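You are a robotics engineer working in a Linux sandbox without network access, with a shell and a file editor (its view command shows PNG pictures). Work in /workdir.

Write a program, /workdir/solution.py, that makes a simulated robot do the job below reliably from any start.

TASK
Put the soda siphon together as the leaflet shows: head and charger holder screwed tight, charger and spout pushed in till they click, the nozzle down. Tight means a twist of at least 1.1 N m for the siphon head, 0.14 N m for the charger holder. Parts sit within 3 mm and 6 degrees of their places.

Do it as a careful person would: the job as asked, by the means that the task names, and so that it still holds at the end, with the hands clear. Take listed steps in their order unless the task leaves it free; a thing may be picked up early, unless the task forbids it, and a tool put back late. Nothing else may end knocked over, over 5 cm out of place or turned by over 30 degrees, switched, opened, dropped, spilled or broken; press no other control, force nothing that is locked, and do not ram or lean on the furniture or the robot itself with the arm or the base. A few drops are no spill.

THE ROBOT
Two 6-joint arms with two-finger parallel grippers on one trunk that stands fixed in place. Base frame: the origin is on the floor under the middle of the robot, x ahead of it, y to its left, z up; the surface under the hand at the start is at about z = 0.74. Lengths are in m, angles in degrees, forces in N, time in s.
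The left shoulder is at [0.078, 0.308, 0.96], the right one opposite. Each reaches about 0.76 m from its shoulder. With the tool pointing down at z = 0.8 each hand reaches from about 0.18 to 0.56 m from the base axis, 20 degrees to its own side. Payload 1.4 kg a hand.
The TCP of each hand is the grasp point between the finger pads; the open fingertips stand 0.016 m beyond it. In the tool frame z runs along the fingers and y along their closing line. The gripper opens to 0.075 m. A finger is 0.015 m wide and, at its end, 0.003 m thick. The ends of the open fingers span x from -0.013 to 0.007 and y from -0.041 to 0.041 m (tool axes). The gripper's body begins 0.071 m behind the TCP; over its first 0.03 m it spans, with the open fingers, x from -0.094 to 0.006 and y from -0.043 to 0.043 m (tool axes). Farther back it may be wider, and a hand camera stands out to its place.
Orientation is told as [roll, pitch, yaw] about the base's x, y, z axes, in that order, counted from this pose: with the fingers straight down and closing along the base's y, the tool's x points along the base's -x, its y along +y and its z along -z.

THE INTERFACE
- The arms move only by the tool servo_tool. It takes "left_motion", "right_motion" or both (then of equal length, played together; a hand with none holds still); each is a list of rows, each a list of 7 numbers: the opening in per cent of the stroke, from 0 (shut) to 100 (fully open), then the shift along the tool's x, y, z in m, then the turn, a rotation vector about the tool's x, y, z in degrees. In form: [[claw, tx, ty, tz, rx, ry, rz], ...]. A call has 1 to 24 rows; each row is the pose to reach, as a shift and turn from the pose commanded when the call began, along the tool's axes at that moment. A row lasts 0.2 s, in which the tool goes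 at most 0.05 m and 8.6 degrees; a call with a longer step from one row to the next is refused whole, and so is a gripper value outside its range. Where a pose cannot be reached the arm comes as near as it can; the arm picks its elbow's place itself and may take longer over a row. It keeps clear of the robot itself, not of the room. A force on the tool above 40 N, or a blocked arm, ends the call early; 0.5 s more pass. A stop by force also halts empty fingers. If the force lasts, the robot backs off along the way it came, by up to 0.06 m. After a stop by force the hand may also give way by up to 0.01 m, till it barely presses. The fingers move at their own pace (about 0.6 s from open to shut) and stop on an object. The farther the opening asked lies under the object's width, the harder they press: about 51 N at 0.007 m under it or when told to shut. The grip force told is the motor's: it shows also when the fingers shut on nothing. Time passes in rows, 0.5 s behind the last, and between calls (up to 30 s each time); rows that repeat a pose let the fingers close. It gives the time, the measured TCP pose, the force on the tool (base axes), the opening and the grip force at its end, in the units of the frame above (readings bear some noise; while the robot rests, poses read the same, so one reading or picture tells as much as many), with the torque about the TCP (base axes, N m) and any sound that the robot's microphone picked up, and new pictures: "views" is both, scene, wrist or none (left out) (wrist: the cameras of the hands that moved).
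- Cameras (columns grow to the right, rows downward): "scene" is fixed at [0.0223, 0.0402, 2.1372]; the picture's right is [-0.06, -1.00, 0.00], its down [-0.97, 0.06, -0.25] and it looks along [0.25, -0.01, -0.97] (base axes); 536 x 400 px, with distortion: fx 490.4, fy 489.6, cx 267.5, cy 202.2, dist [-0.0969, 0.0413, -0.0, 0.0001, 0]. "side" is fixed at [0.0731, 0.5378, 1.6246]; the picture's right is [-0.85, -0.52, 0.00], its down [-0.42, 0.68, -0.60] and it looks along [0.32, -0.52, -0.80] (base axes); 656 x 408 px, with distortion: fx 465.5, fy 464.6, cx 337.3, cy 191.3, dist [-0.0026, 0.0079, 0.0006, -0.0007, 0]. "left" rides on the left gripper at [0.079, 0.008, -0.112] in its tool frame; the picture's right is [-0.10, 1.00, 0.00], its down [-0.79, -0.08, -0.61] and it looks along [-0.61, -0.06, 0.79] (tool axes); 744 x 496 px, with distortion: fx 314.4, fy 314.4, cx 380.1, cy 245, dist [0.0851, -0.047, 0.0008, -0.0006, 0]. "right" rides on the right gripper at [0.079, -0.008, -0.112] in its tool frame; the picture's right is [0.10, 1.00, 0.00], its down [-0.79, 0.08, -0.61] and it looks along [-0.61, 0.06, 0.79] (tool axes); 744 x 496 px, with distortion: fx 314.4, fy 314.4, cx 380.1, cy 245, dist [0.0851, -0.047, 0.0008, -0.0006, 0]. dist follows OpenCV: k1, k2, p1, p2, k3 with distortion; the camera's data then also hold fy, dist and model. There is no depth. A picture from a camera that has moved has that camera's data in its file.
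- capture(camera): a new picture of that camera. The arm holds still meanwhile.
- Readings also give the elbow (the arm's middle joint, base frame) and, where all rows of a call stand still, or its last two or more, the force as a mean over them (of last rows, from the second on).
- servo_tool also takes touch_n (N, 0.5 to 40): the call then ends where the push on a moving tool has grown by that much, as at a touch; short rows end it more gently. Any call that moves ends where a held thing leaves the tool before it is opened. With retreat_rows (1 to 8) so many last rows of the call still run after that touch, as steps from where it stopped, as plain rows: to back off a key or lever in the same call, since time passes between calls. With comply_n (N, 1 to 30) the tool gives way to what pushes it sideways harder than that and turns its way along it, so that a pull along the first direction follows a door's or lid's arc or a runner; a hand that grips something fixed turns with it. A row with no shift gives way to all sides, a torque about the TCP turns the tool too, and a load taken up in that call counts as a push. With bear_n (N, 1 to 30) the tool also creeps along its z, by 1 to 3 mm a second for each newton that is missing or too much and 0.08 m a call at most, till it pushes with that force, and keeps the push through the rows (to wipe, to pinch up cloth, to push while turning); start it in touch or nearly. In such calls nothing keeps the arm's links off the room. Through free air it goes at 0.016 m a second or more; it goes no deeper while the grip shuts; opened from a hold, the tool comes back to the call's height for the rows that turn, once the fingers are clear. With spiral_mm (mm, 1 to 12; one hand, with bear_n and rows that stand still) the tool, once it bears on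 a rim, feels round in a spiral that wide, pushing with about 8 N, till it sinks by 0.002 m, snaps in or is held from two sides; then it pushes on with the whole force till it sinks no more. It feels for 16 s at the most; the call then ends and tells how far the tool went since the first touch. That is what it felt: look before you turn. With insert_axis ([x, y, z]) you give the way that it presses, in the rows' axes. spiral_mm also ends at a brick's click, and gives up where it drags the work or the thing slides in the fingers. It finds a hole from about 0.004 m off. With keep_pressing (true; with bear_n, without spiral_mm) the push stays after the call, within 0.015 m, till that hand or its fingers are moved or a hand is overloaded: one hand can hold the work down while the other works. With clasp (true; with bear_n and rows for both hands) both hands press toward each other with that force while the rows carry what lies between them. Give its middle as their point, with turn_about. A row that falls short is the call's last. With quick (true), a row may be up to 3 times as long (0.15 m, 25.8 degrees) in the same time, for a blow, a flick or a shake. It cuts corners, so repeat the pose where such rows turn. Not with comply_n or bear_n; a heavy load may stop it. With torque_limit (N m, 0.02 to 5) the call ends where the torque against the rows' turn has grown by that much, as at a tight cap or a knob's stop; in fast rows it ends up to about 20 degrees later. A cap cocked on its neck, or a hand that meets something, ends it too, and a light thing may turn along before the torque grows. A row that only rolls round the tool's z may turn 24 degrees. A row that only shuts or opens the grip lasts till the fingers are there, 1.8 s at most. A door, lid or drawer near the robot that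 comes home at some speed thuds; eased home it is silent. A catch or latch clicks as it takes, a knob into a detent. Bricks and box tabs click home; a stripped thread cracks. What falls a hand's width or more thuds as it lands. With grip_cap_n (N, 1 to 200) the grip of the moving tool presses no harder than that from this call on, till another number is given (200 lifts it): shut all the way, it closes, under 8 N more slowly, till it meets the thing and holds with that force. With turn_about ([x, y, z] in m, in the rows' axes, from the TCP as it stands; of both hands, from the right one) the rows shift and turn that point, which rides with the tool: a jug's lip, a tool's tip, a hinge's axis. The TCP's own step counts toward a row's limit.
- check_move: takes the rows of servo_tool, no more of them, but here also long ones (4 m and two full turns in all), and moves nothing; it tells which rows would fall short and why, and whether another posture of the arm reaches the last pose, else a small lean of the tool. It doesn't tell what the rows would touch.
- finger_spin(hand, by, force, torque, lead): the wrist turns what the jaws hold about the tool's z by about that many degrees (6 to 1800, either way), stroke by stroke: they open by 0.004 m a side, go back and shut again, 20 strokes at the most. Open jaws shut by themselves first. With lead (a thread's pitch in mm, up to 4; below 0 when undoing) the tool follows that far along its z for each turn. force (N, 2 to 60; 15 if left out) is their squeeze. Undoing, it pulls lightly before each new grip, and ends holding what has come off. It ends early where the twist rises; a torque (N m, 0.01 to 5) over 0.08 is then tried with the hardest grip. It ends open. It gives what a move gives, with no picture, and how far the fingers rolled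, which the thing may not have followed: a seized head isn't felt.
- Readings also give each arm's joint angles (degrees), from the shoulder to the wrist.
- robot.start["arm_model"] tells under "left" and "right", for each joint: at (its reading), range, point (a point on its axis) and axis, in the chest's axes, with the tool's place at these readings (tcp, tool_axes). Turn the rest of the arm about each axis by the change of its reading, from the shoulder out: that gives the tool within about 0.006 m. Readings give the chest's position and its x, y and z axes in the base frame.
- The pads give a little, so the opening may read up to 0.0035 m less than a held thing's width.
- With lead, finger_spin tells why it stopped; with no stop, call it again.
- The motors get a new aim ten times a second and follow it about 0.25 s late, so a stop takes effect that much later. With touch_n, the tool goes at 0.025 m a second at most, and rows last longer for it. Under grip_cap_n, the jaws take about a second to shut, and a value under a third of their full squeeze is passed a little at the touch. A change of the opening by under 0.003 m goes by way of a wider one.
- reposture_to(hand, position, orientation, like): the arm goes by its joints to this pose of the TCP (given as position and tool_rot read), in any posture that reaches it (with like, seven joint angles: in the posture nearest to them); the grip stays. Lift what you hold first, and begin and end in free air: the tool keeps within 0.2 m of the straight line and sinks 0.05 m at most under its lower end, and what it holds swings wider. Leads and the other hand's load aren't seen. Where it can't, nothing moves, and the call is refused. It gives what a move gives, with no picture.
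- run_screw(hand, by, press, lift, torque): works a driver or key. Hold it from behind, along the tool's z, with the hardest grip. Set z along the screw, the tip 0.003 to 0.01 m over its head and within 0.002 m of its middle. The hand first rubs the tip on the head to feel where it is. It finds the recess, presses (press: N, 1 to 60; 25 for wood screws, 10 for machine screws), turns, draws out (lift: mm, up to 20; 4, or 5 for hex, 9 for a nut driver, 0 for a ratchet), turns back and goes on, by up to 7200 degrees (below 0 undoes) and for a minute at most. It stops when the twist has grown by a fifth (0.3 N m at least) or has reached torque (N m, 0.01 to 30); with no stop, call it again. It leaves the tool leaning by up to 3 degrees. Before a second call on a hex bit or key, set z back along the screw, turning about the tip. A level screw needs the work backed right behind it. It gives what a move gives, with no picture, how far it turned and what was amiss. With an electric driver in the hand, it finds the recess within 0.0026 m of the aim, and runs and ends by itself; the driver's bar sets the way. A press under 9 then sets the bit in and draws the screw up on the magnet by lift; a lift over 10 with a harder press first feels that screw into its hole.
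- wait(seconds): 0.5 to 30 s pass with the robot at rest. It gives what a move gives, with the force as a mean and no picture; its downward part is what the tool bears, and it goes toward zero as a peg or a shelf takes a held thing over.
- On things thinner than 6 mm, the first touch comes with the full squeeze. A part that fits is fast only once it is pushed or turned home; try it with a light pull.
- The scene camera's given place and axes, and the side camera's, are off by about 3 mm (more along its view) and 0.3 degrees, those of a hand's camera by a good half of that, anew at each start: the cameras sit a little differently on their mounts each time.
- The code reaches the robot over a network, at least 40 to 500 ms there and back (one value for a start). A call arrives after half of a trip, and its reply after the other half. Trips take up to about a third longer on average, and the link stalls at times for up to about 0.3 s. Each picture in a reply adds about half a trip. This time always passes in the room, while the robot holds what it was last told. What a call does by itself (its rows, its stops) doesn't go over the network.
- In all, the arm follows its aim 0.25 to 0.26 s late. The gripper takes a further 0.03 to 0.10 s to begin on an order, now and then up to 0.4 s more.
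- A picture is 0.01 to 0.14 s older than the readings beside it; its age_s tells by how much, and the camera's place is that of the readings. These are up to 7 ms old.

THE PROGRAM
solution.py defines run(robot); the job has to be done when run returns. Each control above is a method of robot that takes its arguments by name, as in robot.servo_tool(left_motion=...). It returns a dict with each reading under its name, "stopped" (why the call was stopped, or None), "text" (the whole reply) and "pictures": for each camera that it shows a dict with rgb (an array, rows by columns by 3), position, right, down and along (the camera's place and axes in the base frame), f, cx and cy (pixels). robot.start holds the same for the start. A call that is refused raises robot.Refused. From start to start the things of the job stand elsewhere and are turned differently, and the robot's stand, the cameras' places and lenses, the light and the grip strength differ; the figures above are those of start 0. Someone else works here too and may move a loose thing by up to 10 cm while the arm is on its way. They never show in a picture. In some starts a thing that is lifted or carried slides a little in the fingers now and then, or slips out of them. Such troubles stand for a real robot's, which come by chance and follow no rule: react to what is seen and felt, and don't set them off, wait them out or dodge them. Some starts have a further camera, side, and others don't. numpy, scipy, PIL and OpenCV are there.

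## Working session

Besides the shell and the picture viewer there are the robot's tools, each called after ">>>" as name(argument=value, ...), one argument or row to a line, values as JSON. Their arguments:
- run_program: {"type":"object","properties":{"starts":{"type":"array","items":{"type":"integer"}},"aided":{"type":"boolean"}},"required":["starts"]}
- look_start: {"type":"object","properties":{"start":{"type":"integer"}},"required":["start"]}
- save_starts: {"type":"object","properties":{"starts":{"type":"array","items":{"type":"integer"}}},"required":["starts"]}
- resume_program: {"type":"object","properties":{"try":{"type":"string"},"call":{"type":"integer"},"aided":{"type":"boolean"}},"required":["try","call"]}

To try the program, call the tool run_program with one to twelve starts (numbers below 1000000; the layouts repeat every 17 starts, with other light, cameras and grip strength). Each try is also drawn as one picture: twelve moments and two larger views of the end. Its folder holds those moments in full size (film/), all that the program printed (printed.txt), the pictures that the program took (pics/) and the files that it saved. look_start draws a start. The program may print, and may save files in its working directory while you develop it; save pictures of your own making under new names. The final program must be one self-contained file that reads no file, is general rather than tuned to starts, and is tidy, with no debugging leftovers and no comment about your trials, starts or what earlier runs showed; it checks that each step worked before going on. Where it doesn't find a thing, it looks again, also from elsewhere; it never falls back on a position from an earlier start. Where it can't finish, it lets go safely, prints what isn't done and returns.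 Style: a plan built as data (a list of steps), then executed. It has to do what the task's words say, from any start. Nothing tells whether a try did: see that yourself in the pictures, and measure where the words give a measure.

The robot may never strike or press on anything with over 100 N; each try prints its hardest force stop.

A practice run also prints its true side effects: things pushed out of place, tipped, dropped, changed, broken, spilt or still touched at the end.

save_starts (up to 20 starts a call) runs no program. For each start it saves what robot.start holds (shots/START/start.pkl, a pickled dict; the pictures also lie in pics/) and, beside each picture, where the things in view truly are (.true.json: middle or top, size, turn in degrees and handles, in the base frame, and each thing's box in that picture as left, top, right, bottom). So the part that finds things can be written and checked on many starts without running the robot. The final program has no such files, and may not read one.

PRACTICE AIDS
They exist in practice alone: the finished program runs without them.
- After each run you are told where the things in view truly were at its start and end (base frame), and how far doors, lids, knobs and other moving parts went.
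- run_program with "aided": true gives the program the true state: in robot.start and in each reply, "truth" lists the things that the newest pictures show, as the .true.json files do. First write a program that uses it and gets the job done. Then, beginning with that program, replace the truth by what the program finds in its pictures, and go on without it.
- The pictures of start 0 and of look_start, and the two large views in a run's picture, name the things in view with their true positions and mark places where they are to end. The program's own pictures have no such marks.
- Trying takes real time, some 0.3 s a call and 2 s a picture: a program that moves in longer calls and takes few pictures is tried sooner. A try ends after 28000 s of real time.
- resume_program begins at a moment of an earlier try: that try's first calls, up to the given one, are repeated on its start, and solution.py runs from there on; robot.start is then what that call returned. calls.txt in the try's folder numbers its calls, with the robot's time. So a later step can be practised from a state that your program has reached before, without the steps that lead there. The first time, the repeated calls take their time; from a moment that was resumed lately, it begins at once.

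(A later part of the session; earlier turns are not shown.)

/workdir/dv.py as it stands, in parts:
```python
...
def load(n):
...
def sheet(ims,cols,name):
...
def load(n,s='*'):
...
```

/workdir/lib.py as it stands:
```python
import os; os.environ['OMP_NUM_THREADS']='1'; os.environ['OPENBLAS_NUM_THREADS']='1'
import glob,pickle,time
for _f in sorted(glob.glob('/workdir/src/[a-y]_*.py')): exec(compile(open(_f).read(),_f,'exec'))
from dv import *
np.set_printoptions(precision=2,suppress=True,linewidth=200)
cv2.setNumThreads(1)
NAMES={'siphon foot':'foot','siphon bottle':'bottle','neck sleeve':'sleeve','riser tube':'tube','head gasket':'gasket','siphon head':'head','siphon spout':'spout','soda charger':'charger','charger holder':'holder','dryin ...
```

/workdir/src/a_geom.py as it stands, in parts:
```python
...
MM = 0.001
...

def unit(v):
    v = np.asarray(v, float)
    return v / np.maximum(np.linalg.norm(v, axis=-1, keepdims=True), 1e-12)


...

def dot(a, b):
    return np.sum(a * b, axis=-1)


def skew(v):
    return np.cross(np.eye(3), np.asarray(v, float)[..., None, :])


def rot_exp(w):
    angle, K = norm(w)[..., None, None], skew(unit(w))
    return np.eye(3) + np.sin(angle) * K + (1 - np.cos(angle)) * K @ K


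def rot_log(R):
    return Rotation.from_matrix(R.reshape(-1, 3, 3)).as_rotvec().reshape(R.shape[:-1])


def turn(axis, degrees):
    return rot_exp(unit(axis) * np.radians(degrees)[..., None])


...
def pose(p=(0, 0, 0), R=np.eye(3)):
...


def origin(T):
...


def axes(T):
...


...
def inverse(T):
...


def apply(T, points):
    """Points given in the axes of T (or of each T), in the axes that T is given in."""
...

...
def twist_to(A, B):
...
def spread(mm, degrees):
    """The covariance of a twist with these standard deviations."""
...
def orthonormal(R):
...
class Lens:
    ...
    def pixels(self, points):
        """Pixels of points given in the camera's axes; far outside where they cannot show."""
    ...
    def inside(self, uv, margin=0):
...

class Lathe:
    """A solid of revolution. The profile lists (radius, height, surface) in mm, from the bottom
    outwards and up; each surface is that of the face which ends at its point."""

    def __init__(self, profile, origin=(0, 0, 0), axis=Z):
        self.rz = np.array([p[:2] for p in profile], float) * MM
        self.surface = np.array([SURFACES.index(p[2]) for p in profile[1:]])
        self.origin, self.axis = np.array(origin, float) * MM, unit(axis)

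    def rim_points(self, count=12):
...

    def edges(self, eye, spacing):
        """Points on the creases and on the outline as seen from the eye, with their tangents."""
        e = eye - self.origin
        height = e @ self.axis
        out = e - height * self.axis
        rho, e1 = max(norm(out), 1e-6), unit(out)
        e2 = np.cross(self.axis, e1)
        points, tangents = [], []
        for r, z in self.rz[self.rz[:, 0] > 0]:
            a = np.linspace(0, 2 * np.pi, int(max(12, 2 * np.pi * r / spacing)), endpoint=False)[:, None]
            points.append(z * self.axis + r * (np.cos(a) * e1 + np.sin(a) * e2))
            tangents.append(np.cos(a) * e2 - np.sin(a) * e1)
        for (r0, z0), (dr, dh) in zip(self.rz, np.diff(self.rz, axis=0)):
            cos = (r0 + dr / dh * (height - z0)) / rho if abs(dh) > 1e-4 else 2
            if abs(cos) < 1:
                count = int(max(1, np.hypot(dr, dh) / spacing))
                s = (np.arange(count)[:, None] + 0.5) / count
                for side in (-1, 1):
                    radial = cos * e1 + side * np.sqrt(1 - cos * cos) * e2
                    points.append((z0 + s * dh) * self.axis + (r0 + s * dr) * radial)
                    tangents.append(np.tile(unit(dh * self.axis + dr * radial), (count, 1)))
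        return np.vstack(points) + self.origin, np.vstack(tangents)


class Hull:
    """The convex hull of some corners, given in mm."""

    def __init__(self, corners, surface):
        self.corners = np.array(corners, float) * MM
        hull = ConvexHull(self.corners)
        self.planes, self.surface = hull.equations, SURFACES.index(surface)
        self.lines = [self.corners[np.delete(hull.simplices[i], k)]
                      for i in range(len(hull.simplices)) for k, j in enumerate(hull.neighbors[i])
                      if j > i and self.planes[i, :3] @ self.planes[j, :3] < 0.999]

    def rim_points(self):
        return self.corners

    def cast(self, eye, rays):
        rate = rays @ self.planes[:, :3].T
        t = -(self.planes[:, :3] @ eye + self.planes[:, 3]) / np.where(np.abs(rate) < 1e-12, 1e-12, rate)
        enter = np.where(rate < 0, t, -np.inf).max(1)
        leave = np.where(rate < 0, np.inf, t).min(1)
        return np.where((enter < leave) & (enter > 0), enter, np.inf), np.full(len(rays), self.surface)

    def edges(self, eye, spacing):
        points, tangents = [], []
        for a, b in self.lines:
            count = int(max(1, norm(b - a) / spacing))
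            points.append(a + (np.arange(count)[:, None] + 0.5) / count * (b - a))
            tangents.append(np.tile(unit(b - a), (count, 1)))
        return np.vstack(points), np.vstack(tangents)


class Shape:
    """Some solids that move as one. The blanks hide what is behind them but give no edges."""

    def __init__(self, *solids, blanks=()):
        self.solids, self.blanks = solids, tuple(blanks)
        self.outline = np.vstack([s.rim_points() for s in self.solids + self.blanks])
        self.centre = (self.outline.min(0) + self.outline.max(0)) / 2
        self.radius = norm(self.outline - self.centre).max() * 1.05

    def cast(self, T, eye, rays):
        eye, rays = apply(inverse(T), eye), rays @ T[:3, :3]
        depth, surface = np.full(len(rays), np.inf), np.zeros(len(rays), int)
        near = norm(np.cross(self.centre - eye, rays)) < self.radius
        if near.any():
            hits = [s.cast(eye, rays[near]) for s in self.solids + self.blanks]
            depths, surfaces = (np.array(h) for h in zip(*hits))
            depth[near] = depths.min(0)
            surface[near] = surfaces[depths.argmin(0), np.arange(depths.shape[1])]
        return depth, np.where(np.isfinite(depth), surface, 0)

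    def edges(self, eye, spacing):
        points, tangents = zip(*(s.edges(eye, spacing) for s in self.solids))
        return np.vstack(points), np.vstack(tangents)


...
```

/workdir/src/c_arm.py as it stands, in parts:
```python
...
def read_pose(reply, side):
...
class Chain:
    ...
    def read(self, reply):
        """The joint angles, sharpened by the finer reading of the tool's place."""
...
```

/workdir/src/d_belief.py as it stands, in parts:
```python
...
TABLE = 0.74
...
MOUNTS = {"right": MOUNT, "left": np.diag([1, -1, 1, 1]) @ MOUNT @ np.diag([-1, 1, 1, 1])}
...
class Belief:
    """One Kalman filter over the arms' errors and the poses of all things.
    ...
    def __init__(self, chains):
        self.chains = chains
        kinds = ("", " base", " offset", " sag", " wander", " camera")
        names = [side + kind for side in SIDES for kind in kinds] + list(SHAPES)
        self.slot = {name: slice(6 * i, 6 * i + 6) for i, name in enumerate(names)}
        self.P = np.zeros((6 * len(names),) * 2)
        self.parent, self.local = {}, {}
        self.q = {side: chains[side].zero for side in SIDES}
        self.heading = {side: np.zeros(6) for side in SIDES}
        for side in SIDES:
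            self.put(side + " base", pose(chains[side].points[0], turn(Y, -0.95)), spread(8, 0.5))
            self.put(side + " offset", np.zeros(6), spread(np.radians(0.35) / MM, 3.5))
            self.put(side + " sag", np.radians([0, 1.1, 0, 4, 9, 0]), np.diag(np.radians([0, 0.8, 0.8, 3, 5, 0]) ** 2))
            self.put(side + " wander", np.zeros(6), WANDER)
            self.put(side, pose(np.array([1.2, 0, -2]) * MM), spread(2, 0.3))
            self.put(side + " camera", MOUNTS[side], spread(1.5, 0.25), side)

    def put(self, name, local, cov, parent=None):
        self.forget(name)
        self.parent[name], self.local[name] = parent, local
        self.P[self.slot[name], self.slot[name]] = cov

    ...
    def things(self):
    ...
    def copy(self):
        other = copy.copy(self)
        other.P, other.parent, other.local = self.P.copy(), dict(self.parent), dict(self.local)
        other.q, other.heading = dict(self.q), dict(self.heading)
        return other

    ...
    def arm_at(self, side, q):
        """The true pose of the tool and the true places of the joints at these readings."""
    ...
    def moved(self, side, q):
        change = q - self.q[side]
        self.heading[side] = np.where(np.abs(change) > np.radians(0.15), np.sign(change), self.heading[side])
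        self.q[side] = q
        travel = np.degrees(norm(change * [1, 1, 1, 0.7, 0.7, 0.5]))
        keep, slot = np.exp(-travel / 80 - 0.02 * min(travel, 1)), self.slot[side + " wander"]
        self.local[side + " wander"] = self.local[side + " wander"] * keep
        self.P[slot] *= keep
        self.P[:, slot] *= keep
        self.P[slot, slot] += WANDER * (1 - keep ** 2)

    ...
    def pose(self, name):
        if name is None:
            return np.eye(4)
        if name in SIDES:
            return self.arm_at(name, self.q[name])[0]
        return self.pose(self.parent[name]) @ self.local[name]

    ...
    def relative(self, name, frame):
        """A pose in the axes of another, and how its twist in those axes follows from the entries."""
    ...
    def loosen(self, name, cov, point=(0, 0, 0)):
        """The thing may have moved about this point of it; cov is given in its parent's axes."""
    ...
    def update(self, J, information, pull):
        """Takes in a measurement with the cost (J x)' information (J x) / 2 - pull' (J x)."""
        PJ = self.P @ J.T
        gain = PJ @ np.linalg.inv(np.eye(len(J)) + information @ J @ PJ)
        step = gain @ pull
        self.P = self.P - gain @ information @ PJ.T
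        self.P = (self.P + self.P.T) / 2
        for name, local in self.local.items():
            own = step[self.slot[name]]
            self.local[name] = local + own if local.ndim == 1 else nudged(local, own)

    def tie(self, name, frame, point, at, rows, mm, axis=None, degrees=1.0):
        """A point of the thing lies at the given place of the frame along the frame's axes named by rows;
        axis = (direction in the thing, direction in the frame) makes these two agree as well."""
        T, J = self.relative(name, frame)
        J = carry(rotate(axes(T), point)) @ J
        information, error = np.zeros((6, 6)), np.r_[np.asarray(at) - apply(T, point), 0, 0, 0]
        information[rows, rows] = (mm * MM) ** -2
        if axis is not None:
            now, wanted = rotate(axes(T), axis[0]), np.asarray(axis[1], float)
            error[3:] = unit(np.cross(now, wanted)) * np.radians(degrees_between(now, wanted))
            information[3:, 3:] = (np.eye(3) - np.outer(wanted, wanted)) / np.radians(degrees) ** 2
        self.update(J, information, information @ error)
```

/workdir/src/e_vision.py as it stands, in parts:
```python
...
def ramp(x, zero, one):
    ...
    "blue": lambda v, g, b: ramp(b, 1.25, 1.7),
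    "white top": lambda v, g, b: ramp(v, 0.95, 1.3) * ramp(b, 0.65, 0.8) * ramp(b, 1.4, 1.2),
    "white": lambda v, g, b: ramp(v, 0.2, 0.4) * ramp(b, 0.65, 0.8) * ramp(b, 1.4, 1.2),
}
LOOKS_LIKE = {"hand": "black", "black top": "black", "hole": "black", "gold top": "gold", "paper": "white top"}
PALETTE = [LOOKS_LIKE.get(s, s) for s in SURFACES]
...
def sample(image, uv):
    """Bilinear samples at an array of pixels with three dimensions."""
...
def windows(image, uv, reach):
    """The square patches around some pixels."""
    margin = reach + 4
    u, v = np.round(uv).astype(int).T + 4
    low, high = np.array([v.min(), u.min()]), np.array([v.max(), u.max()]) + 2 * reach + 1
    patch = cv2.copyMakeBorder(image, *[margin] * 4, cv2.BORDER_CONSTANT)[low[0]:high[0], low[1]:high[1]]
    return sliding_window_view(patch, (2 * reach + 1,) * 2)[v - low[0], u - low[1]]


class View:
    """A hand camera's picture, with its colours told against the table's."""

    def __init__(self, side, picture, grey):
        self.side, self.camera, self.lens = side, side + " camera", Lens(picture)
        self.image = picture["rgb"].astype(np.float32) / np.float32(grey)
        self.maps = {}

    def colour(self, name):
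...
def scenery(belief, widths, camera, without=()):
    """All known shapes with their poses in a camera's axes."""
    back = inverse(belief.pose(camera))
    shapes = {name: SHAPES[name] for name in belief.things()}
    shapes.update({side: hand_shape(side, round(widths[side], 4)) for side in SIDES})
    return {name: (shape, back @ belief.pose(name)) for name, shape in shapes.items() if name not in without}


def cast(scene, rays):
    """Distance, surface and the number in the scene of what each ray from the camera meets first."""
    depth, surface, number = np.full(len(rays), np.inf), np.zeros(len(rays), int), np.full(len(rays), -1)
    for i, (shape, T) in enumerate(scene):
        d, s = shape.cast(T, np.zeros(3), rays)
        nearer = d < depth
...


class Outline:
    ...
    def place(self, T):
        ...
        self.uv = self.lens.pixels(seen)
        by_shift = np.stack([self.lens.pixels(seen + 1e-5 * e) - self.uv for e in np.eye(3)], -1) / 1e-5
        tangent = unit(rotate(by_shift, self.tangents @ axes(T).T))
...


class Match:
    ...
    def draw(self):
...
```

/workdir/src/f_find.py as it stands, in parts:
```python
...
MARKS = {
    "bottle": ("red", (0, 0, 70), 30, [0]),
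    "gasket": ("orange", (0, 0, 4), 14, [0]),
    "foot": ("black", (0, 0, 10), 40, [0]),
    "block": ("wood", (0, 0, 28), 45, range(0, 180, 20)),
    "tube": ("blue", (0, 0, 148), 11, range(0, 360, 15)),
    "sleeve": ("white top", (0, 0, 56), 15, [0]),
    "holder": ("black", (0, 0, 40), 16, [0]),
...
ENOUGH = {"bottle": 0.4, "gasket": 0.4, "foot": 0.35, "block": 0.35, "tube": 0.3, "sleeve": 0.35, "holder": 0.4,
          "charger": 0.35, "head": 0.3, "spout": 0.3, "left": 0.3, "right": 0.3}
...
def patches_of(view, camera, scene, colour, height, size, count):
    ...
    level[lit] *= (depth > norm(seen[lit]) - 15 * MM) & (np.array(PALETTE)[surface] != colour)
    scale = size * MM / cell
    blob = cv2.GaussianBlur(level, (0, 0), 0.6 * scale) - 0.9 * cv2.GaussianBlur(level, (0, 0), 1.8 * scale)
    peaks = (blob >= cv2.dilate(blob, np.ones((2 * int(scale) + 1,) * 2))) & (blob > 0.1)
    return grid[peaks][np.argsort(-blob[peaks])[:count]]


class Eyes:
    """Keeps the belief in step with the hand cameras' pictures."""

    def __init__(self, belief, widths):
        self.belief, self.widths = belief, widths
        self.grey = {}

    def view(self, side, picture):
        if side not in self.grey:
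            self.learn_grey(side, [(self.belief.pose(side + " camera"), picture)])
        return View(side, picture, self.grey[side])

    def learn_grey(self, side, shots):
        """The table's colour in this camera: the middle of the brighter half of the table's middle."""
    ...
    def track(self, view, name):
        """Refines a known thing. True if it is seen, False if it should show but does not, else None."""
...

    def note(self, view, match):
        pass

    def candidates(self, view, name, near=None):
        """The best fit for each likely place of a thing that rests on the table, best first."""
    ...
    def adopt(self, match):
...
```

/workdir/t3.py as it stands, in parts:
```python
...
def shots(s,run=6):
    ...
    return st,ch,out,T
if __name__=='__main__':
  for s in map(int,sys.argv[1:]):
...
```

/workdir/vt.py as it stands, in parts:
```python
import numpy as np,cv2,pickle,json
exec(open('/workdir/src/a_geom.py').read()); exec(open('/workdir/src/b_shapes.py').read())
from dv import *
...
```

```bash
cd /workdir; python3 - <<'E'
import re,glob
for f in glob.glob('src/*.py'):
    s=open(f).read(); s=s.replace('np.cross(','cross('); open(f,'w').write(s)
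s=open('src/a_geom.py').read()
a=s.index('def unit(v):'); b=s.index('def skew(v):')
s=s[:a]+'''def dot(a, b):
    return np.einsum("...i,...i", a, b)


def cross(a, b):
    return a[..., [1, 2, 0]] * b[..., [2, 0, 1]] - a[..., [2, 0, 1]] * b[..., [1, 2, 0]]


def norm(v):
    return np.sqrt(dot(v, v))


def unit(v):
    v = np.asarray(v, float)
    return v / np.maximum(norm(v), 1e-12)[..., None]


'''+s[b:]
a=s.index('    def edges(self, eye, spacing):\n        """Points on the creases'); b=s.index('class Hull:')
s=s[:a]+'''    def edges(self, eye, spacing):
        """Points on the creases and on the outline as seen from the eye, with their tangents."""
        e = eye - self.origin
        height = e @ self.axis
        out = e - height * self.axis
        rho, e1 = max(norm(out), 1e-6), unit(out)
        frame = np.array([e1, cross(self.axis, e1), self.axis])
        rings = self.rz[self.rz[:, 0] > 0]
        which, share = spaced(np.maximum(12, 2 * np.pi * rings[:, 0] / spacing))
        (r, z), cos, sin = rings[which].T, np.cos(2 * np.pi * share), np.sin(2 * np.pi * share)
        points, tangents = [np.c_[r * cos, r * sin, z]], [np.c_[-sin, cos, 0 * z]]
        starts, spans = self.rz[:-1], np.diff(self.rz, axis=0)
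        facing = (starts[:, 0] + spans[:, 0] / np.where(spans[:, 1] == 0, 1e-9, spans[:, 1]) * (height - starts[:, 1])) / rho
        which, share = spaced(np.maximum(1, norm(spans) / spacing) * (np.abs(facing) < 1))
        (r, z), (dr, dz), cos = (starts[which] + share[:, None] * spans[which]).T, spans[which].T, facing[which]
        for sin in np.sqrt(1 - cos * cos) * [[-1], [1]]:
            points.append(np.c_[r * cos, r * sin, z])
            tangents.append(unit(np.c_[dr * cos, dr * sin, dz]))
        return np.vstack(points) @ frame + self.origin, np.vstack(tangents) @ frame


'''+s[b:]
s=s.replace('''class Lathe:''','''def spaced(counts):
    """Spreads so many points over each of some lines: the line and the share of the way for each point."""
    counts = counts.astype(int)
    which = np.repeat(np.arange(len(counts)), counts)
    return which, (np.arange(len(which)) - (np.cumsum(counts) - counts)[which] + 0.5) / counts[which]


class Lathe:''')
a=s.index('        self.lines = [self.corners'); b=s.index('    def rim_points(self):\n        return self.corners')
s=s[:a]+'''        self.lines = np.array([self.corners[np.delete(hull.simplices[i], k)]
                               for i in range(len(hull.simplices)) for k, j in enumerate(hull.neighbors[i])
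                               if j > i and self.planes[i, :3] @ self.planes[j, :3] < 0.999])
        self.planes = np.unique(self.planes.round(8), axis=0)

'''+s[b:]
a=s.index('        points, tangents = [], []\n        for a, b in self.lines'); b=s.index('class Shape:')
s=s[:a]+'''        spans = self.lines[:, 1] - self.lines[:, 0]
        which, share = spaced(np.maximum(1, norm(spans) / spacing))
        return self.lines[which, 0] + share[:, None] * spans[which], unit(spans)[which]


'''+s[b:]
a=s.index('        self.outline = np.vstack'); b=s.index('    def edges(self, eye, spacing):\n        points, tangents = zip')
s=s[:a]+'''        rims = [s.rim_points() for s in self.solids + self.blanks]
        self.balls = np.array([ball_around(points) for points in rims])
        *self.centre, self.radius = ball_around(np.vstack(rims))

    def cast(self, T, rays):
        """Distance and surface of the first hit of rays from the origin, with the shape at the pose T."""
        eye, rays = origin(inverse(T)), rays @ axes(T)
        depth, surface = np.full(len(rays), np.inf), np.zeros(len(rays), int)
        towards = self.balls[:, :3] - eye
        clear = dot(towards, towards) - self.balls[:, 3] ** 2
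        near = (towards @ rays.T > np.sqrt(np.abs(clear))[:, None]) | (clear < 0)[:, None]
        for i in np.flatnonzero(near.any(1)):
            chosen = np.flatnonzero(near[i])
            d, s = (self.solids + self.blanks)[i].cast(eye, rays[chosen])
            nearer = d < depth[chosen]
            depth[chosen[nearer]], surface[chosen[nearer]] = d[nearer], s[nearer]
        return depth, surface

'''+s[b:]
s=s.replace('''class Shape:''','''def ball_around(points):
    centre = (points.min(0) + points.max(0)) / 2
    return np.r_[centre, norm(points - centre).max() * 1.05]


class Shape:''')
open('src/a_geom.py','w').write(s)
s=open('src/e_vision.py').read()
a=s.index('    margin = reach + 4'); b=s.index('class View:')
s=s[:a]+'''    uv = np.round(uv).astype(int)
    low = uv.min(0)
    crop = cv2.warpAffine(image, np.c_[np.eye(2), reach - low], (uv.max(0) - low + 2 * reach + 1).tolist(),
                          flags=cv2.INTER_NEAREST)
    return sliding_window_view(crop, (2 * reach + 1,) * 2)[uv[:, 1] - low[1], uv[:, 0] - low[0]]


'''+s[b:]
s=s.replace('shape.cast(T, np.zeros(3), rays)','shape.cast(T, rays)')
s=s.replace('by_shift = np.stack([self.lens.pixels(seen + 1e-5 * e) - self.uv for e in np.eye(3)], -1) / 1e-5','by_shift = np.swapaxes(self.lens.pixels(seen[:, None] + 1e-5 * np.eye(3)) - self.uv[:, None], 1, 2) / 1e-5')
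s=s.replace('''    back = inverse(belief.pose(camera))
''','''    back = inverse(belief.pose(camera))
''')
open('src/e_vision.py','w').write(s)
s=open('src/d_belief.py').read()
s=s.replace('''            return self.arm_at(name, self.q[name])[0]
''','''            if name not in self.hands:
                self.hands[name] = self.arm_at(name, self.q[name])[0]
            return self.hands[name]
''')
s=s.replace("        self.parent, self.local = {}, {}\n","        self.parent, self.local, self.hands = {}, {}, {}\n")
s=s.replace("other.q, other.heading = dict(self.q), dict(self.heading)","other.q, other.heading, other.hands = dict(self.q), dict(self.heading), dict(self.hands)")
s=s.replace("        self.q[side] = q\n","        self.q[side] = q\n        self.hands.pop(side, None)\n")
s=s.replace("        self.P = (self.P + self.P.T) / 2\n","        self.P, self.hands = (self.P + self.P.T) / 2, {}\n")
s=s.replace("np.asarray(axis[1], float)","unit(axis[1])")
s=s.replace("""        for side in SIDES:
            self.put(side + " base\"""","""        for side in SIDES:
            self.put(side + " base\"""")
s=s.replace("""    def put(self, name""","""        self.first_doubt = self.P.copy()

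    def put(self, name""").replace("""MOUNTS[side], spread(1.5, 0.25), side)

        self.first""","""MOUNTS[side], spread(1.5, 0.25), side)
        self.first_doubt = self.P.copy()
#""").replace("#_doubt = self.P.copy()\n","")
open('src/d_belief.py','w').write(s)
s=open('src/f_find.py').read()
s+='''
    def track_all(self, view, names=None):
        """Refines the known things, the surest to be told first; returns what was told of each."""
        return {name: self.track(view, name) for name in MARKS
                if name in self.belief.local and (names is None or name in names)}

    def track_fingers(self, view):
        """The fingers show where the camera sits on its hand."""
        return self.track(view, view.side)


class Shot:
    """A picture with the postures that it was taken in."""

    def __init__(self, eyes, side, picture):
        self.side, self.picture = side, picture
        self.q, self.heading = dict(eyes.belief.q), dict(eyes.belief.heading)

    def recall(self, eyes):
        for side in SIDES:
            eyes.belief.moved(side, self.q[side])
        eyes.belief.heading = dict(self.heading)
        return eyes.view(self.side, self.picture)


def find_leaflet(eyes, shots):
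    """Tries all places of the leaning sheet for a border that is white inside and not outside."""
    share, zero = np.linspace(0.02, 0.98, 30), np.zeros(30)
    border = [(np.c_[zero + out, (share - 0.5) * 420], 1) for out in (5, 295)]
    border += [(np.c_[share * 300, zero + y], 1) for y in (-205, 205)]
    border += [(np.c_[zero + out, (share - 0.5) * 420], -1) for out in (-8, 308)]
    border += [(np.c_[share * 300, zero + y], -1) for y in (-218, 218)]
    up, across = np.vstack([b[0] for b in border]).T
    points, signs = np.c_[up * 0.543, across, up * 0.84] * MM, np.repeat([b[1] for b in border], 30)
    x, y, yaw = (a.ravel() for a in np.meshgrid(np.arange(0.46, 0.66, 0.007), np.arange(-0.22, 0.22, 0.008), [-3, 0, 3]))
    poses, score = pose(np.c_[x, y, 0 * x + TABLE], turn(Z, yaw)), 0
    for shot in shots:
        view = shot.recall(eyes)
        uv = view.lens.pixels(apply(inverse(eyes.belief.pose(view.camera)) @ poses, points))
        white = cv2.GaussianBlur(view.colour("white top"), (0, 0), 1.5)
        score = score + (sample(white, uv) * view.lens.inside(uv)) @ signs
    eyes.belief.put("leaflet", poses[score.argmax()], spread(0, 0))


def find_in_shots(eyes, shots, name):
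    """Adopts the place of a thing that most of the pictures agree on."""
    best = None
    for shot in shots:
        for match in eyes.candidates(shot.recall(eyes), name)[:1]:
            if match.support < ENOUGH[name]:
                continue
            trial = Eyes(eyes.belief.copy(), eyes.widths, eyes.grey)
            trial.adopt(match)
            votes = [trial.track(other.recall(trial), name) for other in shots if other is not shot]
            merit = match.support - ENOUGH[name] + 0.1 * votes.count(True) - 0.15 * votes.count(False)
            if merit > (best[0] if best else 0):
                best = merit, trial.belief
        if best and best[0] > 0.3:
            break
    if best:
        vars(eyes.belief).update(vars(best[1]))
    return bool(best)


def read_survey(eyes, shots):
    """Finds the things, and the arms' errors with them, from pictures of the whole table."""
    belief, now = eyes.belief, Shot(eyes, None, None)
    for side in SIDES:
        eyes.learn_grey(side, [(belief.arm_at(side, s.q[side])[0] @ MOUNTS[side], s.picture)
                               for s in shots if s.side == side])
    for shot in shots:
        view = shot.recall(eyes)
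        eyes.track_fingers(view)
        eyes.track_all(view)
        for name in ("bottle", "gasket", "foot", "block"):
            if name not in belief.local:
                for match in eyes.candidates(view, name)[:1]:
                    if match.support > ENOUGH[name] + 0.15 and match.outline.share > 0.7:
                        eyes.adopt(match)
    belief.P = belief.first_doubt.copy()
    for name in belief.things():
        belief.loosen(name, spread((8, 8, 0.1), (0.1, 0.1, 3)))
    for side in SIDES:
        for name in (side + " offset", side + " base"):
            belief.P[belief.slot[name], belief.slot[name]] *= 0.25
    for shot in shots:
        view = shot.recall(eyes)
        eyes.track_fingers(view)
        eyes.track_all(view)
    find_leaflet(eyes, shots)
    for name in ("bottle", "gasket", "foot", "block", "spout", "tube", "head", "charger", "holder", "sleeve"):
        if name not in belief.local:
            find_in_shots(eyes, shots, name)
    for side in SIDES:
        belief.moved(side, now.q[side])
    belief.heading = now.heading
'''
s=s.replace('''    def __init__(self, belief, widths):
        self.belief, self.widths = belief, widths
        self.grey = {}

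    def view(self, side, picture):
        if side not in self.grey:
            self.learn_grey(side, [(self.belief.pose(side + " camera"), picture)])
''','''    def __init__(self, belief, widths, grey):
        self.belief, self.widths, self.grey = belief, widths, grey

    def view(self, side, picture):
''')
open('src/f_find.py','w').write(s)
E
cat > t4.py <<'E'
from t3 import *
def centre(b,n):
    T=b.pose(n); c={'head':(19.5e-3,12.8e-3,.034),'spout':(-.0155,0,-.0095),'leaflet':(.085,0,.13)}.get(n,SHAPES[n].centre); return apply(T,np.array(c))
def report(b,T):
    ns=[n for n in b.things() if n in T]; A=np.array([centre(b,n)[:2] for n in ns]); B=np.array([T[n]['centre'][:2] for n in ns]); w=np.array([n not in('leaflet','tube','spout') for n in ns])
    for _ in range(3):
        a,bb=A[w]-A[w].mean(0),B[w]-B[w].mean(0); th=np.arctan2((a[:,0]*bb[:,1]-a[:,1]*bb[:,0]).sum(),(a*bb).sum()); R=np.array([[np.cos(th),-np.sin(th)],[np.sin(th),np.cos(th)]])
        E=norm((A-A[w].mean(0))@R.T+B[w].mean(0)-B)*1000; w=w&(E<max(5,2*np.median(E[w])))
    return f"shift {(B[w].mean(0)-A[w].mean(0))*1000} {np.degrees(th):.1f} "+' '.join(f'{n[:4]} {e:.1f}' for n,e in zip(ns,E))+' MISSING '*(len(b.things())<11)+' '.join(n for n in SHAPES if n not in b.local)
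def survey(s,run=6):
    st,ch,S,T=shots(s,run); b=Belief(ch); W={h:0.075 for h in SIDES}; e=Eyes(b,W,{}); sh=[]
    for h,p,q,o in S:
        for g in SIDES: b.moved(g,q[g])
        sh.append(Shot(e,h,p))
    read_survey(e,sh); return e,sh,T
if __name__=='__main__':
  for s in map(int,sys.argv[1:]):
    t0=time.time(); e,sh,T=survey(s); print(s,f'{time.time()-t0:.0f}s',report(e.belief,T))
E
python3 t4.py 1 2 3 4 5 6 > o1.txt & python3 t4.py 7 8 9 10 11 12; wait; cat o1.txt
```

```text
7 15s shift [ 0.88 -4.3 ] -0.5 foot 2.1 bott 1.4 tube 0.9 gask 1.2 head 1.1 spou 1.9 char 1.3 hold 1.3 bloc 0.8 leaf 9.1 MISSING sleeve
8 12s shift [-3.83 -3.13] -0.4 foot 0.7 bott 2.1 slee 1.3 tube 0.3 gask 1.4 head 1.3 spou 0.7 char 1.1 hold 1.3 bloc 1.4 leaf 6.0
9 17s shift [-11.93 -13.9 ] -1.1 foot 0.3 bott 1.2 slee 0.7 tube 1.4 gask 0.2 head 1.1 spou 1.1 char 1.2 hold 1.4 bloc 0.7
10 18s shift [ 2.84 -7.79] -0.8 foot 0.2 bott 1.4 slee 1.3 tube 0.6 gask 1.6 head 1.6 spou 0.3 char 1.7 hold 1.3 bloc 0.4 leaf 4.1
11 16s shift [-4.98 -0.6 ] -0.5 foot 0.6 bott 1.5 slee 1.1 tube 0.4 gask 0.6 head 0.9 spou 0.4 char 1.2 hold 1.0 bloc 0.5 leaf 8.6
12 14s shift [2.44 0.02] 0.1 foot 0.5 bott 2.0 tube 1.3 gask 1.4 head 1.9 spou 0.8 char 0.2 hold 1.3 bloc 0.4 leaf 4.8 MISSING sleeve
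1 19s shift [-10.    10.54] 1.1 foot 0.1 bott 0.9 slee 0.9 tube 0.7 gask 1.1 head 0.9 spou 0.7 char 0.4 hold 1.0 bloc 0.5 leaf 5.0
2 13s shift [9.99 4.55] 0.2 foot 1.3 bott 0.3 slee 1.1 tube 1.1 gask 1.5 head 1.5 spou 1.4 char 0.4 hold 1.1 bloc 0.2 leaf 5.8
3 13s shift [4.31 1.52] -0.1 foot 0.4 bott 0.6 slee 0.8 tube 0.5 gask 1.2 head 0.5 spou 1.1 char 1.6 hold 0.1 bloc 0.5 leaf 5.4
4 18s shift [-18.38   3.84] -0.2 foot 0.4 bott 1.5 slee 0.7 tube 3.0 gask 1.3 head 0.3 spou 1.8 char 0.4 hold 1.3 bloc 1.0 leaf 6.5
5 14s shift [10.33 -2.56] -0.5 foot 0.4 bott 1.4 slee 0.3 tube 0.4 gask 1.5 head 0.9 spou 0.9 char 0.6 hold 0.8 bloc 0.4 leaf 1.5
6 18s shift [-4.81  0.21] -0.1 foot 1.0 bott 1.8 tube 1.0 gask 2.7 head 2.3 spou 1.5 char 3.0 hold 0.7 bloc 0.8 leaf 3.6 MISSING sleeve
```

```bash
cd /workdir
cat > t5.py <<'E'
from t4 import *
ims=[]
for s in (6,7,12):
    e,sh,T=survey(s); b=e.belief; c=np.array(T['sleeve']['centre']); k=0
    for shot in sh:
        v=shot.recall(e); uv=v.lens.pixels(apply(inverse(b.pose(v.camera)),c))
        if v.lens.inside(uv,20) and uv[1]<300:
            print(s,[(round(m.support,2),round(m.outline.share,2),(origin(b.pose(v.camera)@m.pose())-c)[:2]*1000) for m in e.candidates(v,'sleeve')])
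            if k<3:
                ims.append(crop(shot.picture['rgb'],*uv,100,100,2.5)); ims.append(crop(np.repeat((v.colour('white top')*255).astype(np.uint8)[...,None],3,2),*uv,100,100,2.5)); k+=1
sheet(ims,6,'v/a.png')
E
python3 t5.py
```

```text
6 [(0.14, np.float64(0.92), array([ 29.26, 354.15])), (0.1, np.float64(0.82), array([  5.31, 246.4 ])), (0.07, np.float64(0.67), array([135.75, 168.19]))]
6 [(0.15, np.float64(0.95), array([-61.18, 106.29])), (0.12, np.float64(1.0), array([116.07, 266.9 ])), (0.11, np.float64(0.69), array([ 25.02, 266.12]))]
6 [(0.11, np.float64(1.0), array([-59.69, 219.26])), (0.11, np.float64(1.0), array([-59.4 , 109.34])), (0.09, np.float64(1.0), array([ 98.07, 351.42]))]
6 [(0.09, np.float64(0.97), array([118.47, 304.02])), (0.06, np.float64(0.74), array([  9.07, 266.72])), (0.04, np.float64(0.51), array([-40.36, 116.12]))]
7 [(0.18, np.float64(0.82), array([-26.56,  69.13])), (0.03, np.float64(1.0), array([13.8, 89.3])), (0.02, np.float64(0.92), array([  -8.05, -269.33]))]
7 [(0.08, np.float64(1.0), array([-26.45, 137.52])), (0.08, np.float64(1.0), array([-26.63, 222.43]))]
7 [(0.09, np.float64(1.0), array([147.61, 303.86])), (0.04, np.float64(0.57), array([ -1.64, 126.04])), (0.04, np.float64(0.95), array([ 54.02, 287.2 ]))]
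12 [(0.06, np.float64(1.0), array([-204.59, -453.36])), (0.06, np.float64(1.0), array([-207.65, -521.76]))]
12 [(0.16, np.float64(0.63), array([-137.65,  128.26])), (0.06, np.float64(0.82), array([-157.56,   54.65]))]
12 [(0.08, np.float64(0.9), array([-133.19,  147.06])), (0.05, np.float64(0.69), array([-26.72, 174.12]))]
12 [(0.06, np.float64(1.0), array([ -6.45, 311.02])), (0.06, np.float64(0.8), array([-201.99,  317.95])), (0.05, np.float64(1.0), array([-205.46,  225.13]))]
12 [(0.06, np.float64(1.0), array([-65.54, 172.17])), (0.03, np.float64(0.53), array([-89.42,  47.62]))]
12 [(0.07, np.float64(0.6), array([-150.37, -375.74])), (0.05, np.float64(0.66), array([142.38, 255.34])), (0.03, np.float64(0.97), array([-69.59, -30.13]))]
12 [(0.07, np.float64(0.59), array([-205.2 ,  -20.83])), (0.04, np.float64(0.66), array([-112.13,  240.66])), (0.03, np.float64(1.0), array([-150.98,   70.06]))]
```

View /workdir/v/a.png

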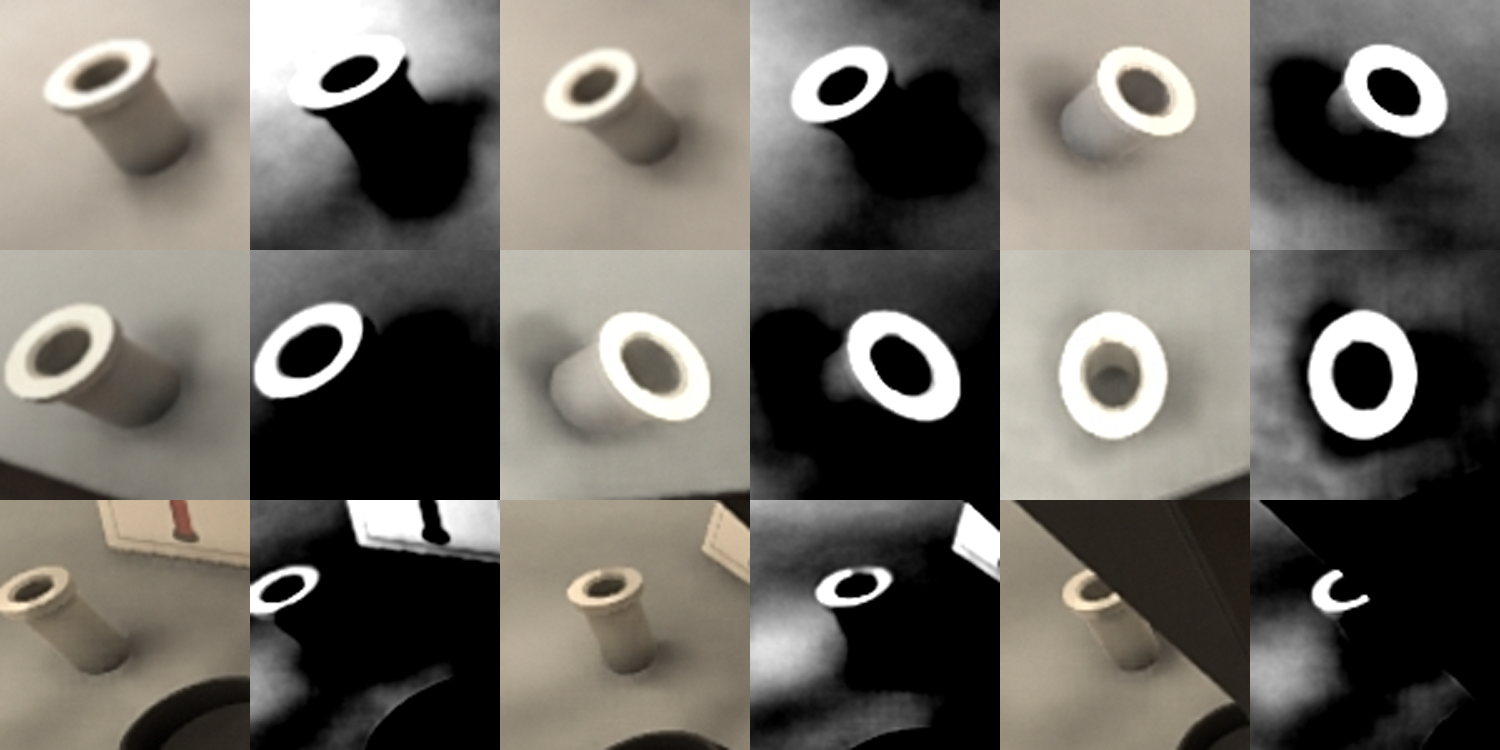

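```bash
cd /workdir; python3 - <<'E'
s=open('src/e_vision.py').read()
s=s.replace('''    "white top": lambda v, g, b: ramp(v, 0.95, 1.3) * ramp(b, 0.65, 0.8) * ramp(b, 1.4, 1.2),
''','''    "paper": lambda v, g, b: ramp(v, 0.95, 1.3) * ramp(b, 0.65, 0.8) * ramp(b, 1.4, 1.2),
    "white top": lambda v, g, b: ramp(v, 0.75, 1.1) * ramp(b, 0.65, 0.8) * ramp(b, 1.4, 1.2) * ramp(
        v / (cv2.morphologyEx(v, cv2.MORPH_OPEN, np.ones((27, 27))) + 0.01), 1.04, 1.22),
''').replace(', "paper": "white top"}','}')
open('src/e_vision.py','w').write(s)
s=open('src/f_find.py').read()
s=s.replace('view.colour("white top"), (0, 0), 1.5','view.colour("paper"), (0, 0), 1.5').replace('("white top", (0, 0, 56), 15, [0])','("white top", (0, 0, 56), 19, [0])')
s=s.replace("""    def note(self, view, match):
        pass
""","""    def note(self, view, match):
        pass
""")
open('src/f_find.py','w').write(s)
E
cat >> t4.py <<'E'
E
cat > t5.py <<'E'
from t4 import *
R={}
for s in map(int,sys.argv[1:]):
    e,sh,T=survey(s); print(s,report(e.belief,T))
    def note(v,m):
        if m.outline.share>0.25: R.setdefault(m.name,[]).append((m.support,m.outline.share,norm(m.z)))
    e.note=note
    for shot in sh:
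        v=shot.recall(e); e.track_fingers(v); e.track_all(v)
for n,r in R.items():
    r=np.array(r); print(n.ljust(8),len(r),np.percentile(r[:,0],[0,5,25,50,90]),np.percentile(r[:,2],[50,95,100]))
E
python3 t5.py 1 2 3 4 5 6 > o1.txt & python3 t5.py 7 8 9 10 11 12; wait; cat o1.txt
```

```text
7 shift [ 0.88 -4.3 ] -0.5 foot 2.1 bott 1.4 tube 0.9 gask 1.2 head 1.1 spou 1.9 char 1.3 hold 1.3 bloc 0.8 leaf 9.1 MISSING sleeve
8 shift [-3.83 -3.19] -0.4 foot 0.7 bott 2.1 slee 1.3 tube 0.3 gask 1.3 head 1.3 spou 0.7 char 1.1 hold 1.3 bloc 1.4 leaf 5.9
9 shift [-11.9  -13.89] -1.1 foot 0.3 bott 1.2 slee 0.8 tube 1.4 gask 0.2 head 1.1 spou 1.1 char 1.2 hold 1.4 bloc 0.7
10 shift [ 2.85 -7.83] -0.8 foot 0.2 bott 1.4 slee 1.3 tube 0.6 gask 1.6 head 1.6 spou 0.3 char 1.7 hold 1.3 bloc 0.4 leaf 4.1
11 shift [-5.03 -0.55] -0.5 foot 0.7 bott 1.5 tube 0.4 gask 0.8 head 0.8 spou 0.3 char 1.2 hold 1.1 bloc 0.3 leaf 8.3 MISSING sleeve
12 shift [ 2.51 -0.31] 0.1 foot 0.3 bott 1.8 slee 0.9 tube 1.2 gask 1.2 head 2.0 spou 0.8 char 0.2 hold 1.3 bloc 0.6 leaf 4.8
right    24 [0.34 0.36 0.45 0.5  0.62] [0.38 0.62 0.63]
bottle   31 [0.47 0.5  0.54 0.59 0.68] [0.95 1.36 1.69]
gasket   33 [0.5  0.51 0.58 0.67 0.73] [0.58 0.86 1.25]
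block    30 [0.49 0.54 0.63 0.67 0.75] [0.62 1.27 3.18]
tube     39 [0.39 0.43 0.52 0.59 0.69] [0.61 1.29 1.96]
holder   21 [0.43 0.46 0.69 0.74 0.83] [0.66 0.89 1.01]
charger  33 [0.48 0.49 0.56 0.61 0.7 ] [0.46 0.77 1.15]
head     40 [0.12 0.39 0.46 0.49 0.56] [0.8  1.74 2.07]
spout    26 [0.26 0.31 0.43 0.49 0.63] [0.39 0.78 1.26]
foot     37 [0.55 0.64 0.7  0.72 0.74] [0.59 1.21 1.28]
left     24 [0.47 0.48 0.56 0.6  0.69] [0.41 0.62 0.81]
sleeve   26 [0.49 0.54 0.58 0.62 0.69] [0.47 0.71 0.75]
1 shift [-9.99 10.5 ] 1.1 foot 0.1 bott 0.9 slee 0.9 tube 0.7 gask 1.1 head 0.9 spou 0.7 char 0.4 hold 1.1 bloc 0.5 leaf 5.0
2 shift [9.96 4.53] 0.2 foot 1.3 bott 0.3 slee 1.1 tube 1.1 gask 1.5 head 1.5 spou 1.4 char 0.4 hold 1.1 bloc 0.2 leaf 5.7
3 shift [4.35 1.53] -0.0 foot 0.4 bott 0.5 slee 0.8 tube 0.5 gask 1.2 head 0.5 spou 1.1 char 1.6 hold 0.1 bloc 0.5 leaf 5.4
4 shift [-18.49   3.88] -0.2 foot 0.4 bott 1.5 tube 3.0 gask 1.5 head 0.3 spou 1.8 char 0.4 hold 1.4 bloc 0.9 leaf 6.6 MISSING sleeve
5 shift [10.36 -2.58] -0.5 foot 0.4 bott 1.4 slee 0.3 tube 0.4 gask 1.5 head 0.9 spou 0.9 char 0.6 hold 0.8 bloc 0.4 leaf 1.5
6 shift [-4.81  0.21] -0.1 foot 1.0 bott 1.8 tube 1.0 gask 2.7 head 2.3 spou 1.5 char 3.0 hold 0.7 bloc 0.8 leaf 3.6 MISSING sleeve
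right    24 [0.29 0.39 0.45 0.53 0.6 ] [0.39 0.71 0.74]
foot     48 [0.63 0.64 0.68 0.7  0.74] [0.71 1.25 1.53]
block    34 [0.36 0.56 0.62 0.67 0.73] [0.6  1.28 2.43]
tube     29 [0.52 0.53 0.57 0.66 0.73] [0.61 1.06 1.17]
sleeve   26 [0.49 0.53 0.6  0.64 0.67] [0.42 0.71 0.8 ]
holder   28 [0.36 0.5  0.68 0.77 0.85] [0.46 0.86 0.92]
charger  37 [0.44 0.5  0.53 0.57 0.66] [0.32 0.89 1.31]
spout    31 [0.33 0.33 0.42 0.49 0.6 ] [0.35 0.77 0.97]
head     35 [0.32 0.34 0.45 0.49 0.56] [0.86 1.79 2.08]
bottle   35 [0.38 0.44 0.5  0.56 0.66] [0.82 1.68 1.8 ]
left     24 [0.4  0.43 0.53 0.62 0.7 ] [0.55 0.94 1.09]
gasket   25 [0.48 0.5  0.61 0.69 0.74] [0.56 0.95 1.18]
```

```bash
cd /workdir; python3 - <<'E'
s=open('src/f_find.py').read()
s=s.replace('''    scale = size * MM / cell
''','''    scale = size * MM / cell
    level = cv2.morphologyEx(level, cv2.MORPH_CLOSE, np.ones((2 * int(min(scale, 5)) + 1,) * 2))
''').replace('(0, 0, 56), 19,','(0, 0, 56), 17,')
open('src/f_find.py','w').write(s)
E
python3 t4.py 1 2 3 4 5 6 > o1.txt & python3 t4.py 7 8 9 10 11 12; wait; cat o1.txt
```

```text
7 18s shift [ 1.09 -4.32] -0.5 foot 1.8 bott 1.2 slee 1.3 tube 0.9 gask 0.9 head 1.2 spou 2.1 char 1.4 hold 1.3 bloc 0.9 leaf 9.0
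8 12s shift [-3.6  -2.85] -0.4 foot 0.7 bott 2.2 slee 1.1 tube 0.3 gask 1.4 head 1.3 spou 0.8 char 1.1 hold 1.2 bloc 1.4 leaf 6.2
9 16s shift [-12.3  -14.13] -1.1 foot 0.3 bott 1.3 slee 0.8 tube 1.4 gask 0.1 head 1.2 spou 1.1 char 1.4 hold 1.3 bloc 0.7
10 22s shift [ 2.87 -6.86] -0.7 foot 0.2 bott 1.3 slee 1.2 tube 0.5 gask 1.6 head 1.6 spou 0.4 char 1.7 hold 1.2 bloc 0.4 leaf 7.0
11 21s shift [-5.22 -0.74] -0.5 foot 0.6 bott 1.5 slee 1.1 tube 0.4 gask 0.7 head 0.9 spou 331.1 char 1.2 hold 1.0 bloc 0.5 leaf 8.9
12 18s shift [ 2.39 -1.94] -0.3 foot 0.3 bott 1.8 slee 0.9 tube 1.3 gask 1.3 head 2.1 spou 0.8 char 0.2 hold 1.2 bloc 0.6 leaf 5.3
1 21s shift [-10.11  10.38] 1.1 foot 0.1 bott 0.9 slee 0.9 tube 0.7 gask 1.1 head 1.0 spou 0.7 char 0.4 hold 1.0 bloc 0.5 leaf 5.1
2 16s shift [10.05  4.83] 0.2 foot 1.4 bott 0.3 slee 1.1 tube 1.1 gask 1.5 head 1.4 spou 1.3 char 0.4 hold 1.1 bloc 0.2 leaf 6.3
3 18s shift [4.33 1.87] -0.0 foot 0.4 bott 0.5 slee 0.8 tube 0.5 gask 1.2 head 0.5 spou 328.2 char 1.5 hold 0.1 bloc 0.5 leaf 4.9
4 16s shift [-18.46   3.93] -0.2 foot 0.4 bott 1.5 slee 0.7 tube 3.0 gask 1.3 head 0.3 spou 1.9 char 0.4 hold 1.3 bloc 1.0 leaf 6.5
5 15s shift [10.42 -2.26] -0.4 foot 0.4 bott 1.4 slee 0.3 tube 0.5 gask 1.5 head 0.9 spou 0.9 char 0.6 hold 0.8 bloc 0.4 leaf 2.0
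6 21s shift [-4.82 -0.35] -0.2 foot 0.8 bott 1.5 slee 1.8 tube 0.9 gask 2.5 head 2.5 spou 1.7 char 3.2 hold 0.9 bloc 0.7 leaf 4.4
```

```bash
cd /workdir; cat > t5.py <<'E'
from t4 import *
for s in (1,2,5):
    e,sh,T=survey(s); b=e.belief
    for n in ('tube','spout'):
        R=b.relative(n,'block')[0] if s==1 or n=='spout' else b.pose(n); print(s,n,origin(R)*1000,R[:3,2],R[:3,0])
    if s==1:
        ims=[]
        for shot in sh[:4]:
            v=shot.recall(e); m=e.match(v,'tube'); 
            if m.draw():
                uv=m.outline.uv; c=(uv.min(0)+uv.max(0))/2; ims.append(crop(shot.picture['rgb'],*c,200,200,2))
        sheet(ims,4,'v/a.png')
E
python3 t5.py
```

```text
1 tube [-4.26  4.28  6.64] [ 0.3  -0.2   0.93] [ 0.7  -0.62 -0.36]
1 spout [-50.38 -17.78  46.74] [-0. -0.  1.] [-0. -1. -0.]
2 tube [ 282.69 -192.26  743.65] [-0.42 -0.9   0.07] [-0.03 -0.06 -1.  ]
2 spout [-50.76 -18.06  46.43] [ 0.01 -0.    1.  ] [-0. -1. -0.]
5 tube [ 292.2  -269.37  743.44] [-0.32  0.94  0.08] [-0.02  0.07 -1.  ]
5 spout [-50.15 -18.24  46.61] [ 0.01 -0.    1.  ] [-0. -1. -0.]
```

View /workdir/v/a.png

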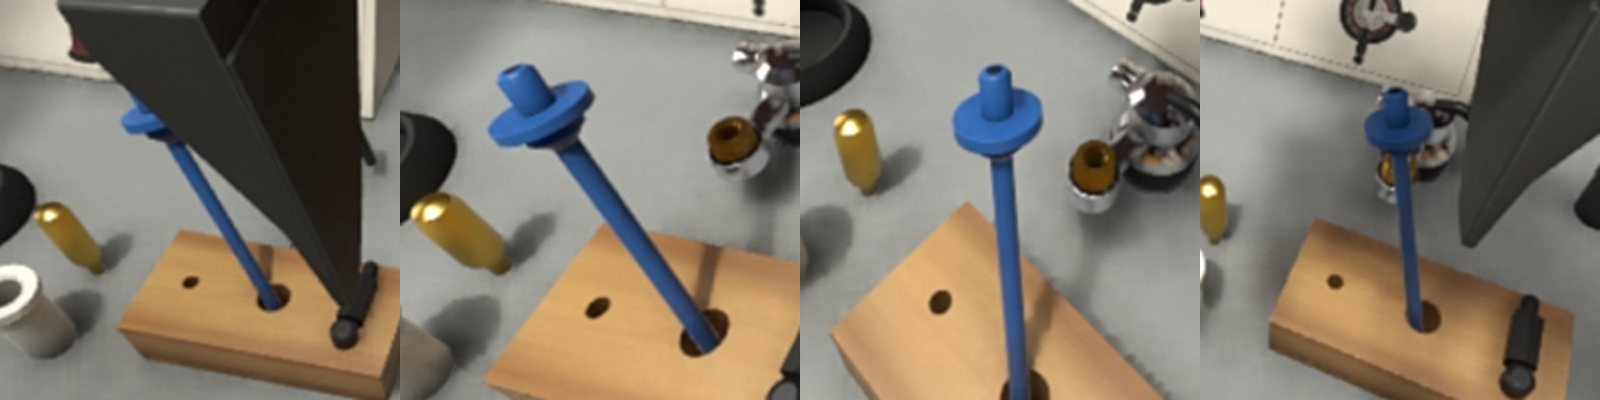

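```bash
cd /workdir; cat > t5.py <<'E'
from t3 import *
for s in (1,2):
    st,ch,S,T=shots(s)
    for h,p,q,o in [(h,st['pictures'][h],None,st) for h in SIDES]+S[::2]:
        C=pose(p['position'],orthonormal(np.c_[p['right'],p['down'],p['along']])); print(s,h,twist_to(MOUNTS[h],inverse(read_pose(o,h))@C)*1000,p['age_s'])
print(p['position'],p['right'])
ims=[]
for s in (4,5,9,11,13,16):
    d=pickle.load(open(f'shots/{s}/start.pkl','rb')); ims.append(cv2.resize(d['pictures']['scene']['rgb'],(600,420)))
sheet(ims,3,'v/a.png')
st,log=load(5,0)
sheet([o['pictures']['left']['rgb'][::-1,::-1] for n,t,k,o in log if t=='hand'][1:5],2,'v/b.png')
E
python3 t5.py
```

```text
1 left [-0.53 -0.19 -0.46 -0.59 -0.44 -1.7 ] 0.037
1 right [-0.17  0.72  0.77 -0.78 -0.88 -1.73] 0.023
1 right [ 0.09  0.47  0.67 -0.71 -0.95 -2.17] 0.039
1 right [-0.28  0.98  0.7  -0.25 -0.95 -0.9 ] 0.036
1 left [-0.74  0.07 -0.43 -2.12 -0.9  -0.89] 0.03
1 left [-0.69  0.07 -0.45 -1.87  0.63 -2.31] 0.037
2 left [ 0.13 -0.72 -0.4   0.54  1.41 -1.33] 0.049
2 right [ 0.03  0.34  0.91 -0.06  1.75 -0.69] 0.041
2 right [ 0.07  0.09  0.84  0.54  1.2  -0.65] 0.03
2 right [ 0.32  0.22  0.66 -0.8   2.04  0.91] 0.02
2 left [-0.24 -0.88 -0.72  0.24  1.98 -1.57] 0.023
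2 left [-0.53 -0.98 -0.67 -0.03  2.09 -1.41] 0.029
[0.29 0.23 1.08] [0.58 0.82 0.02]
```

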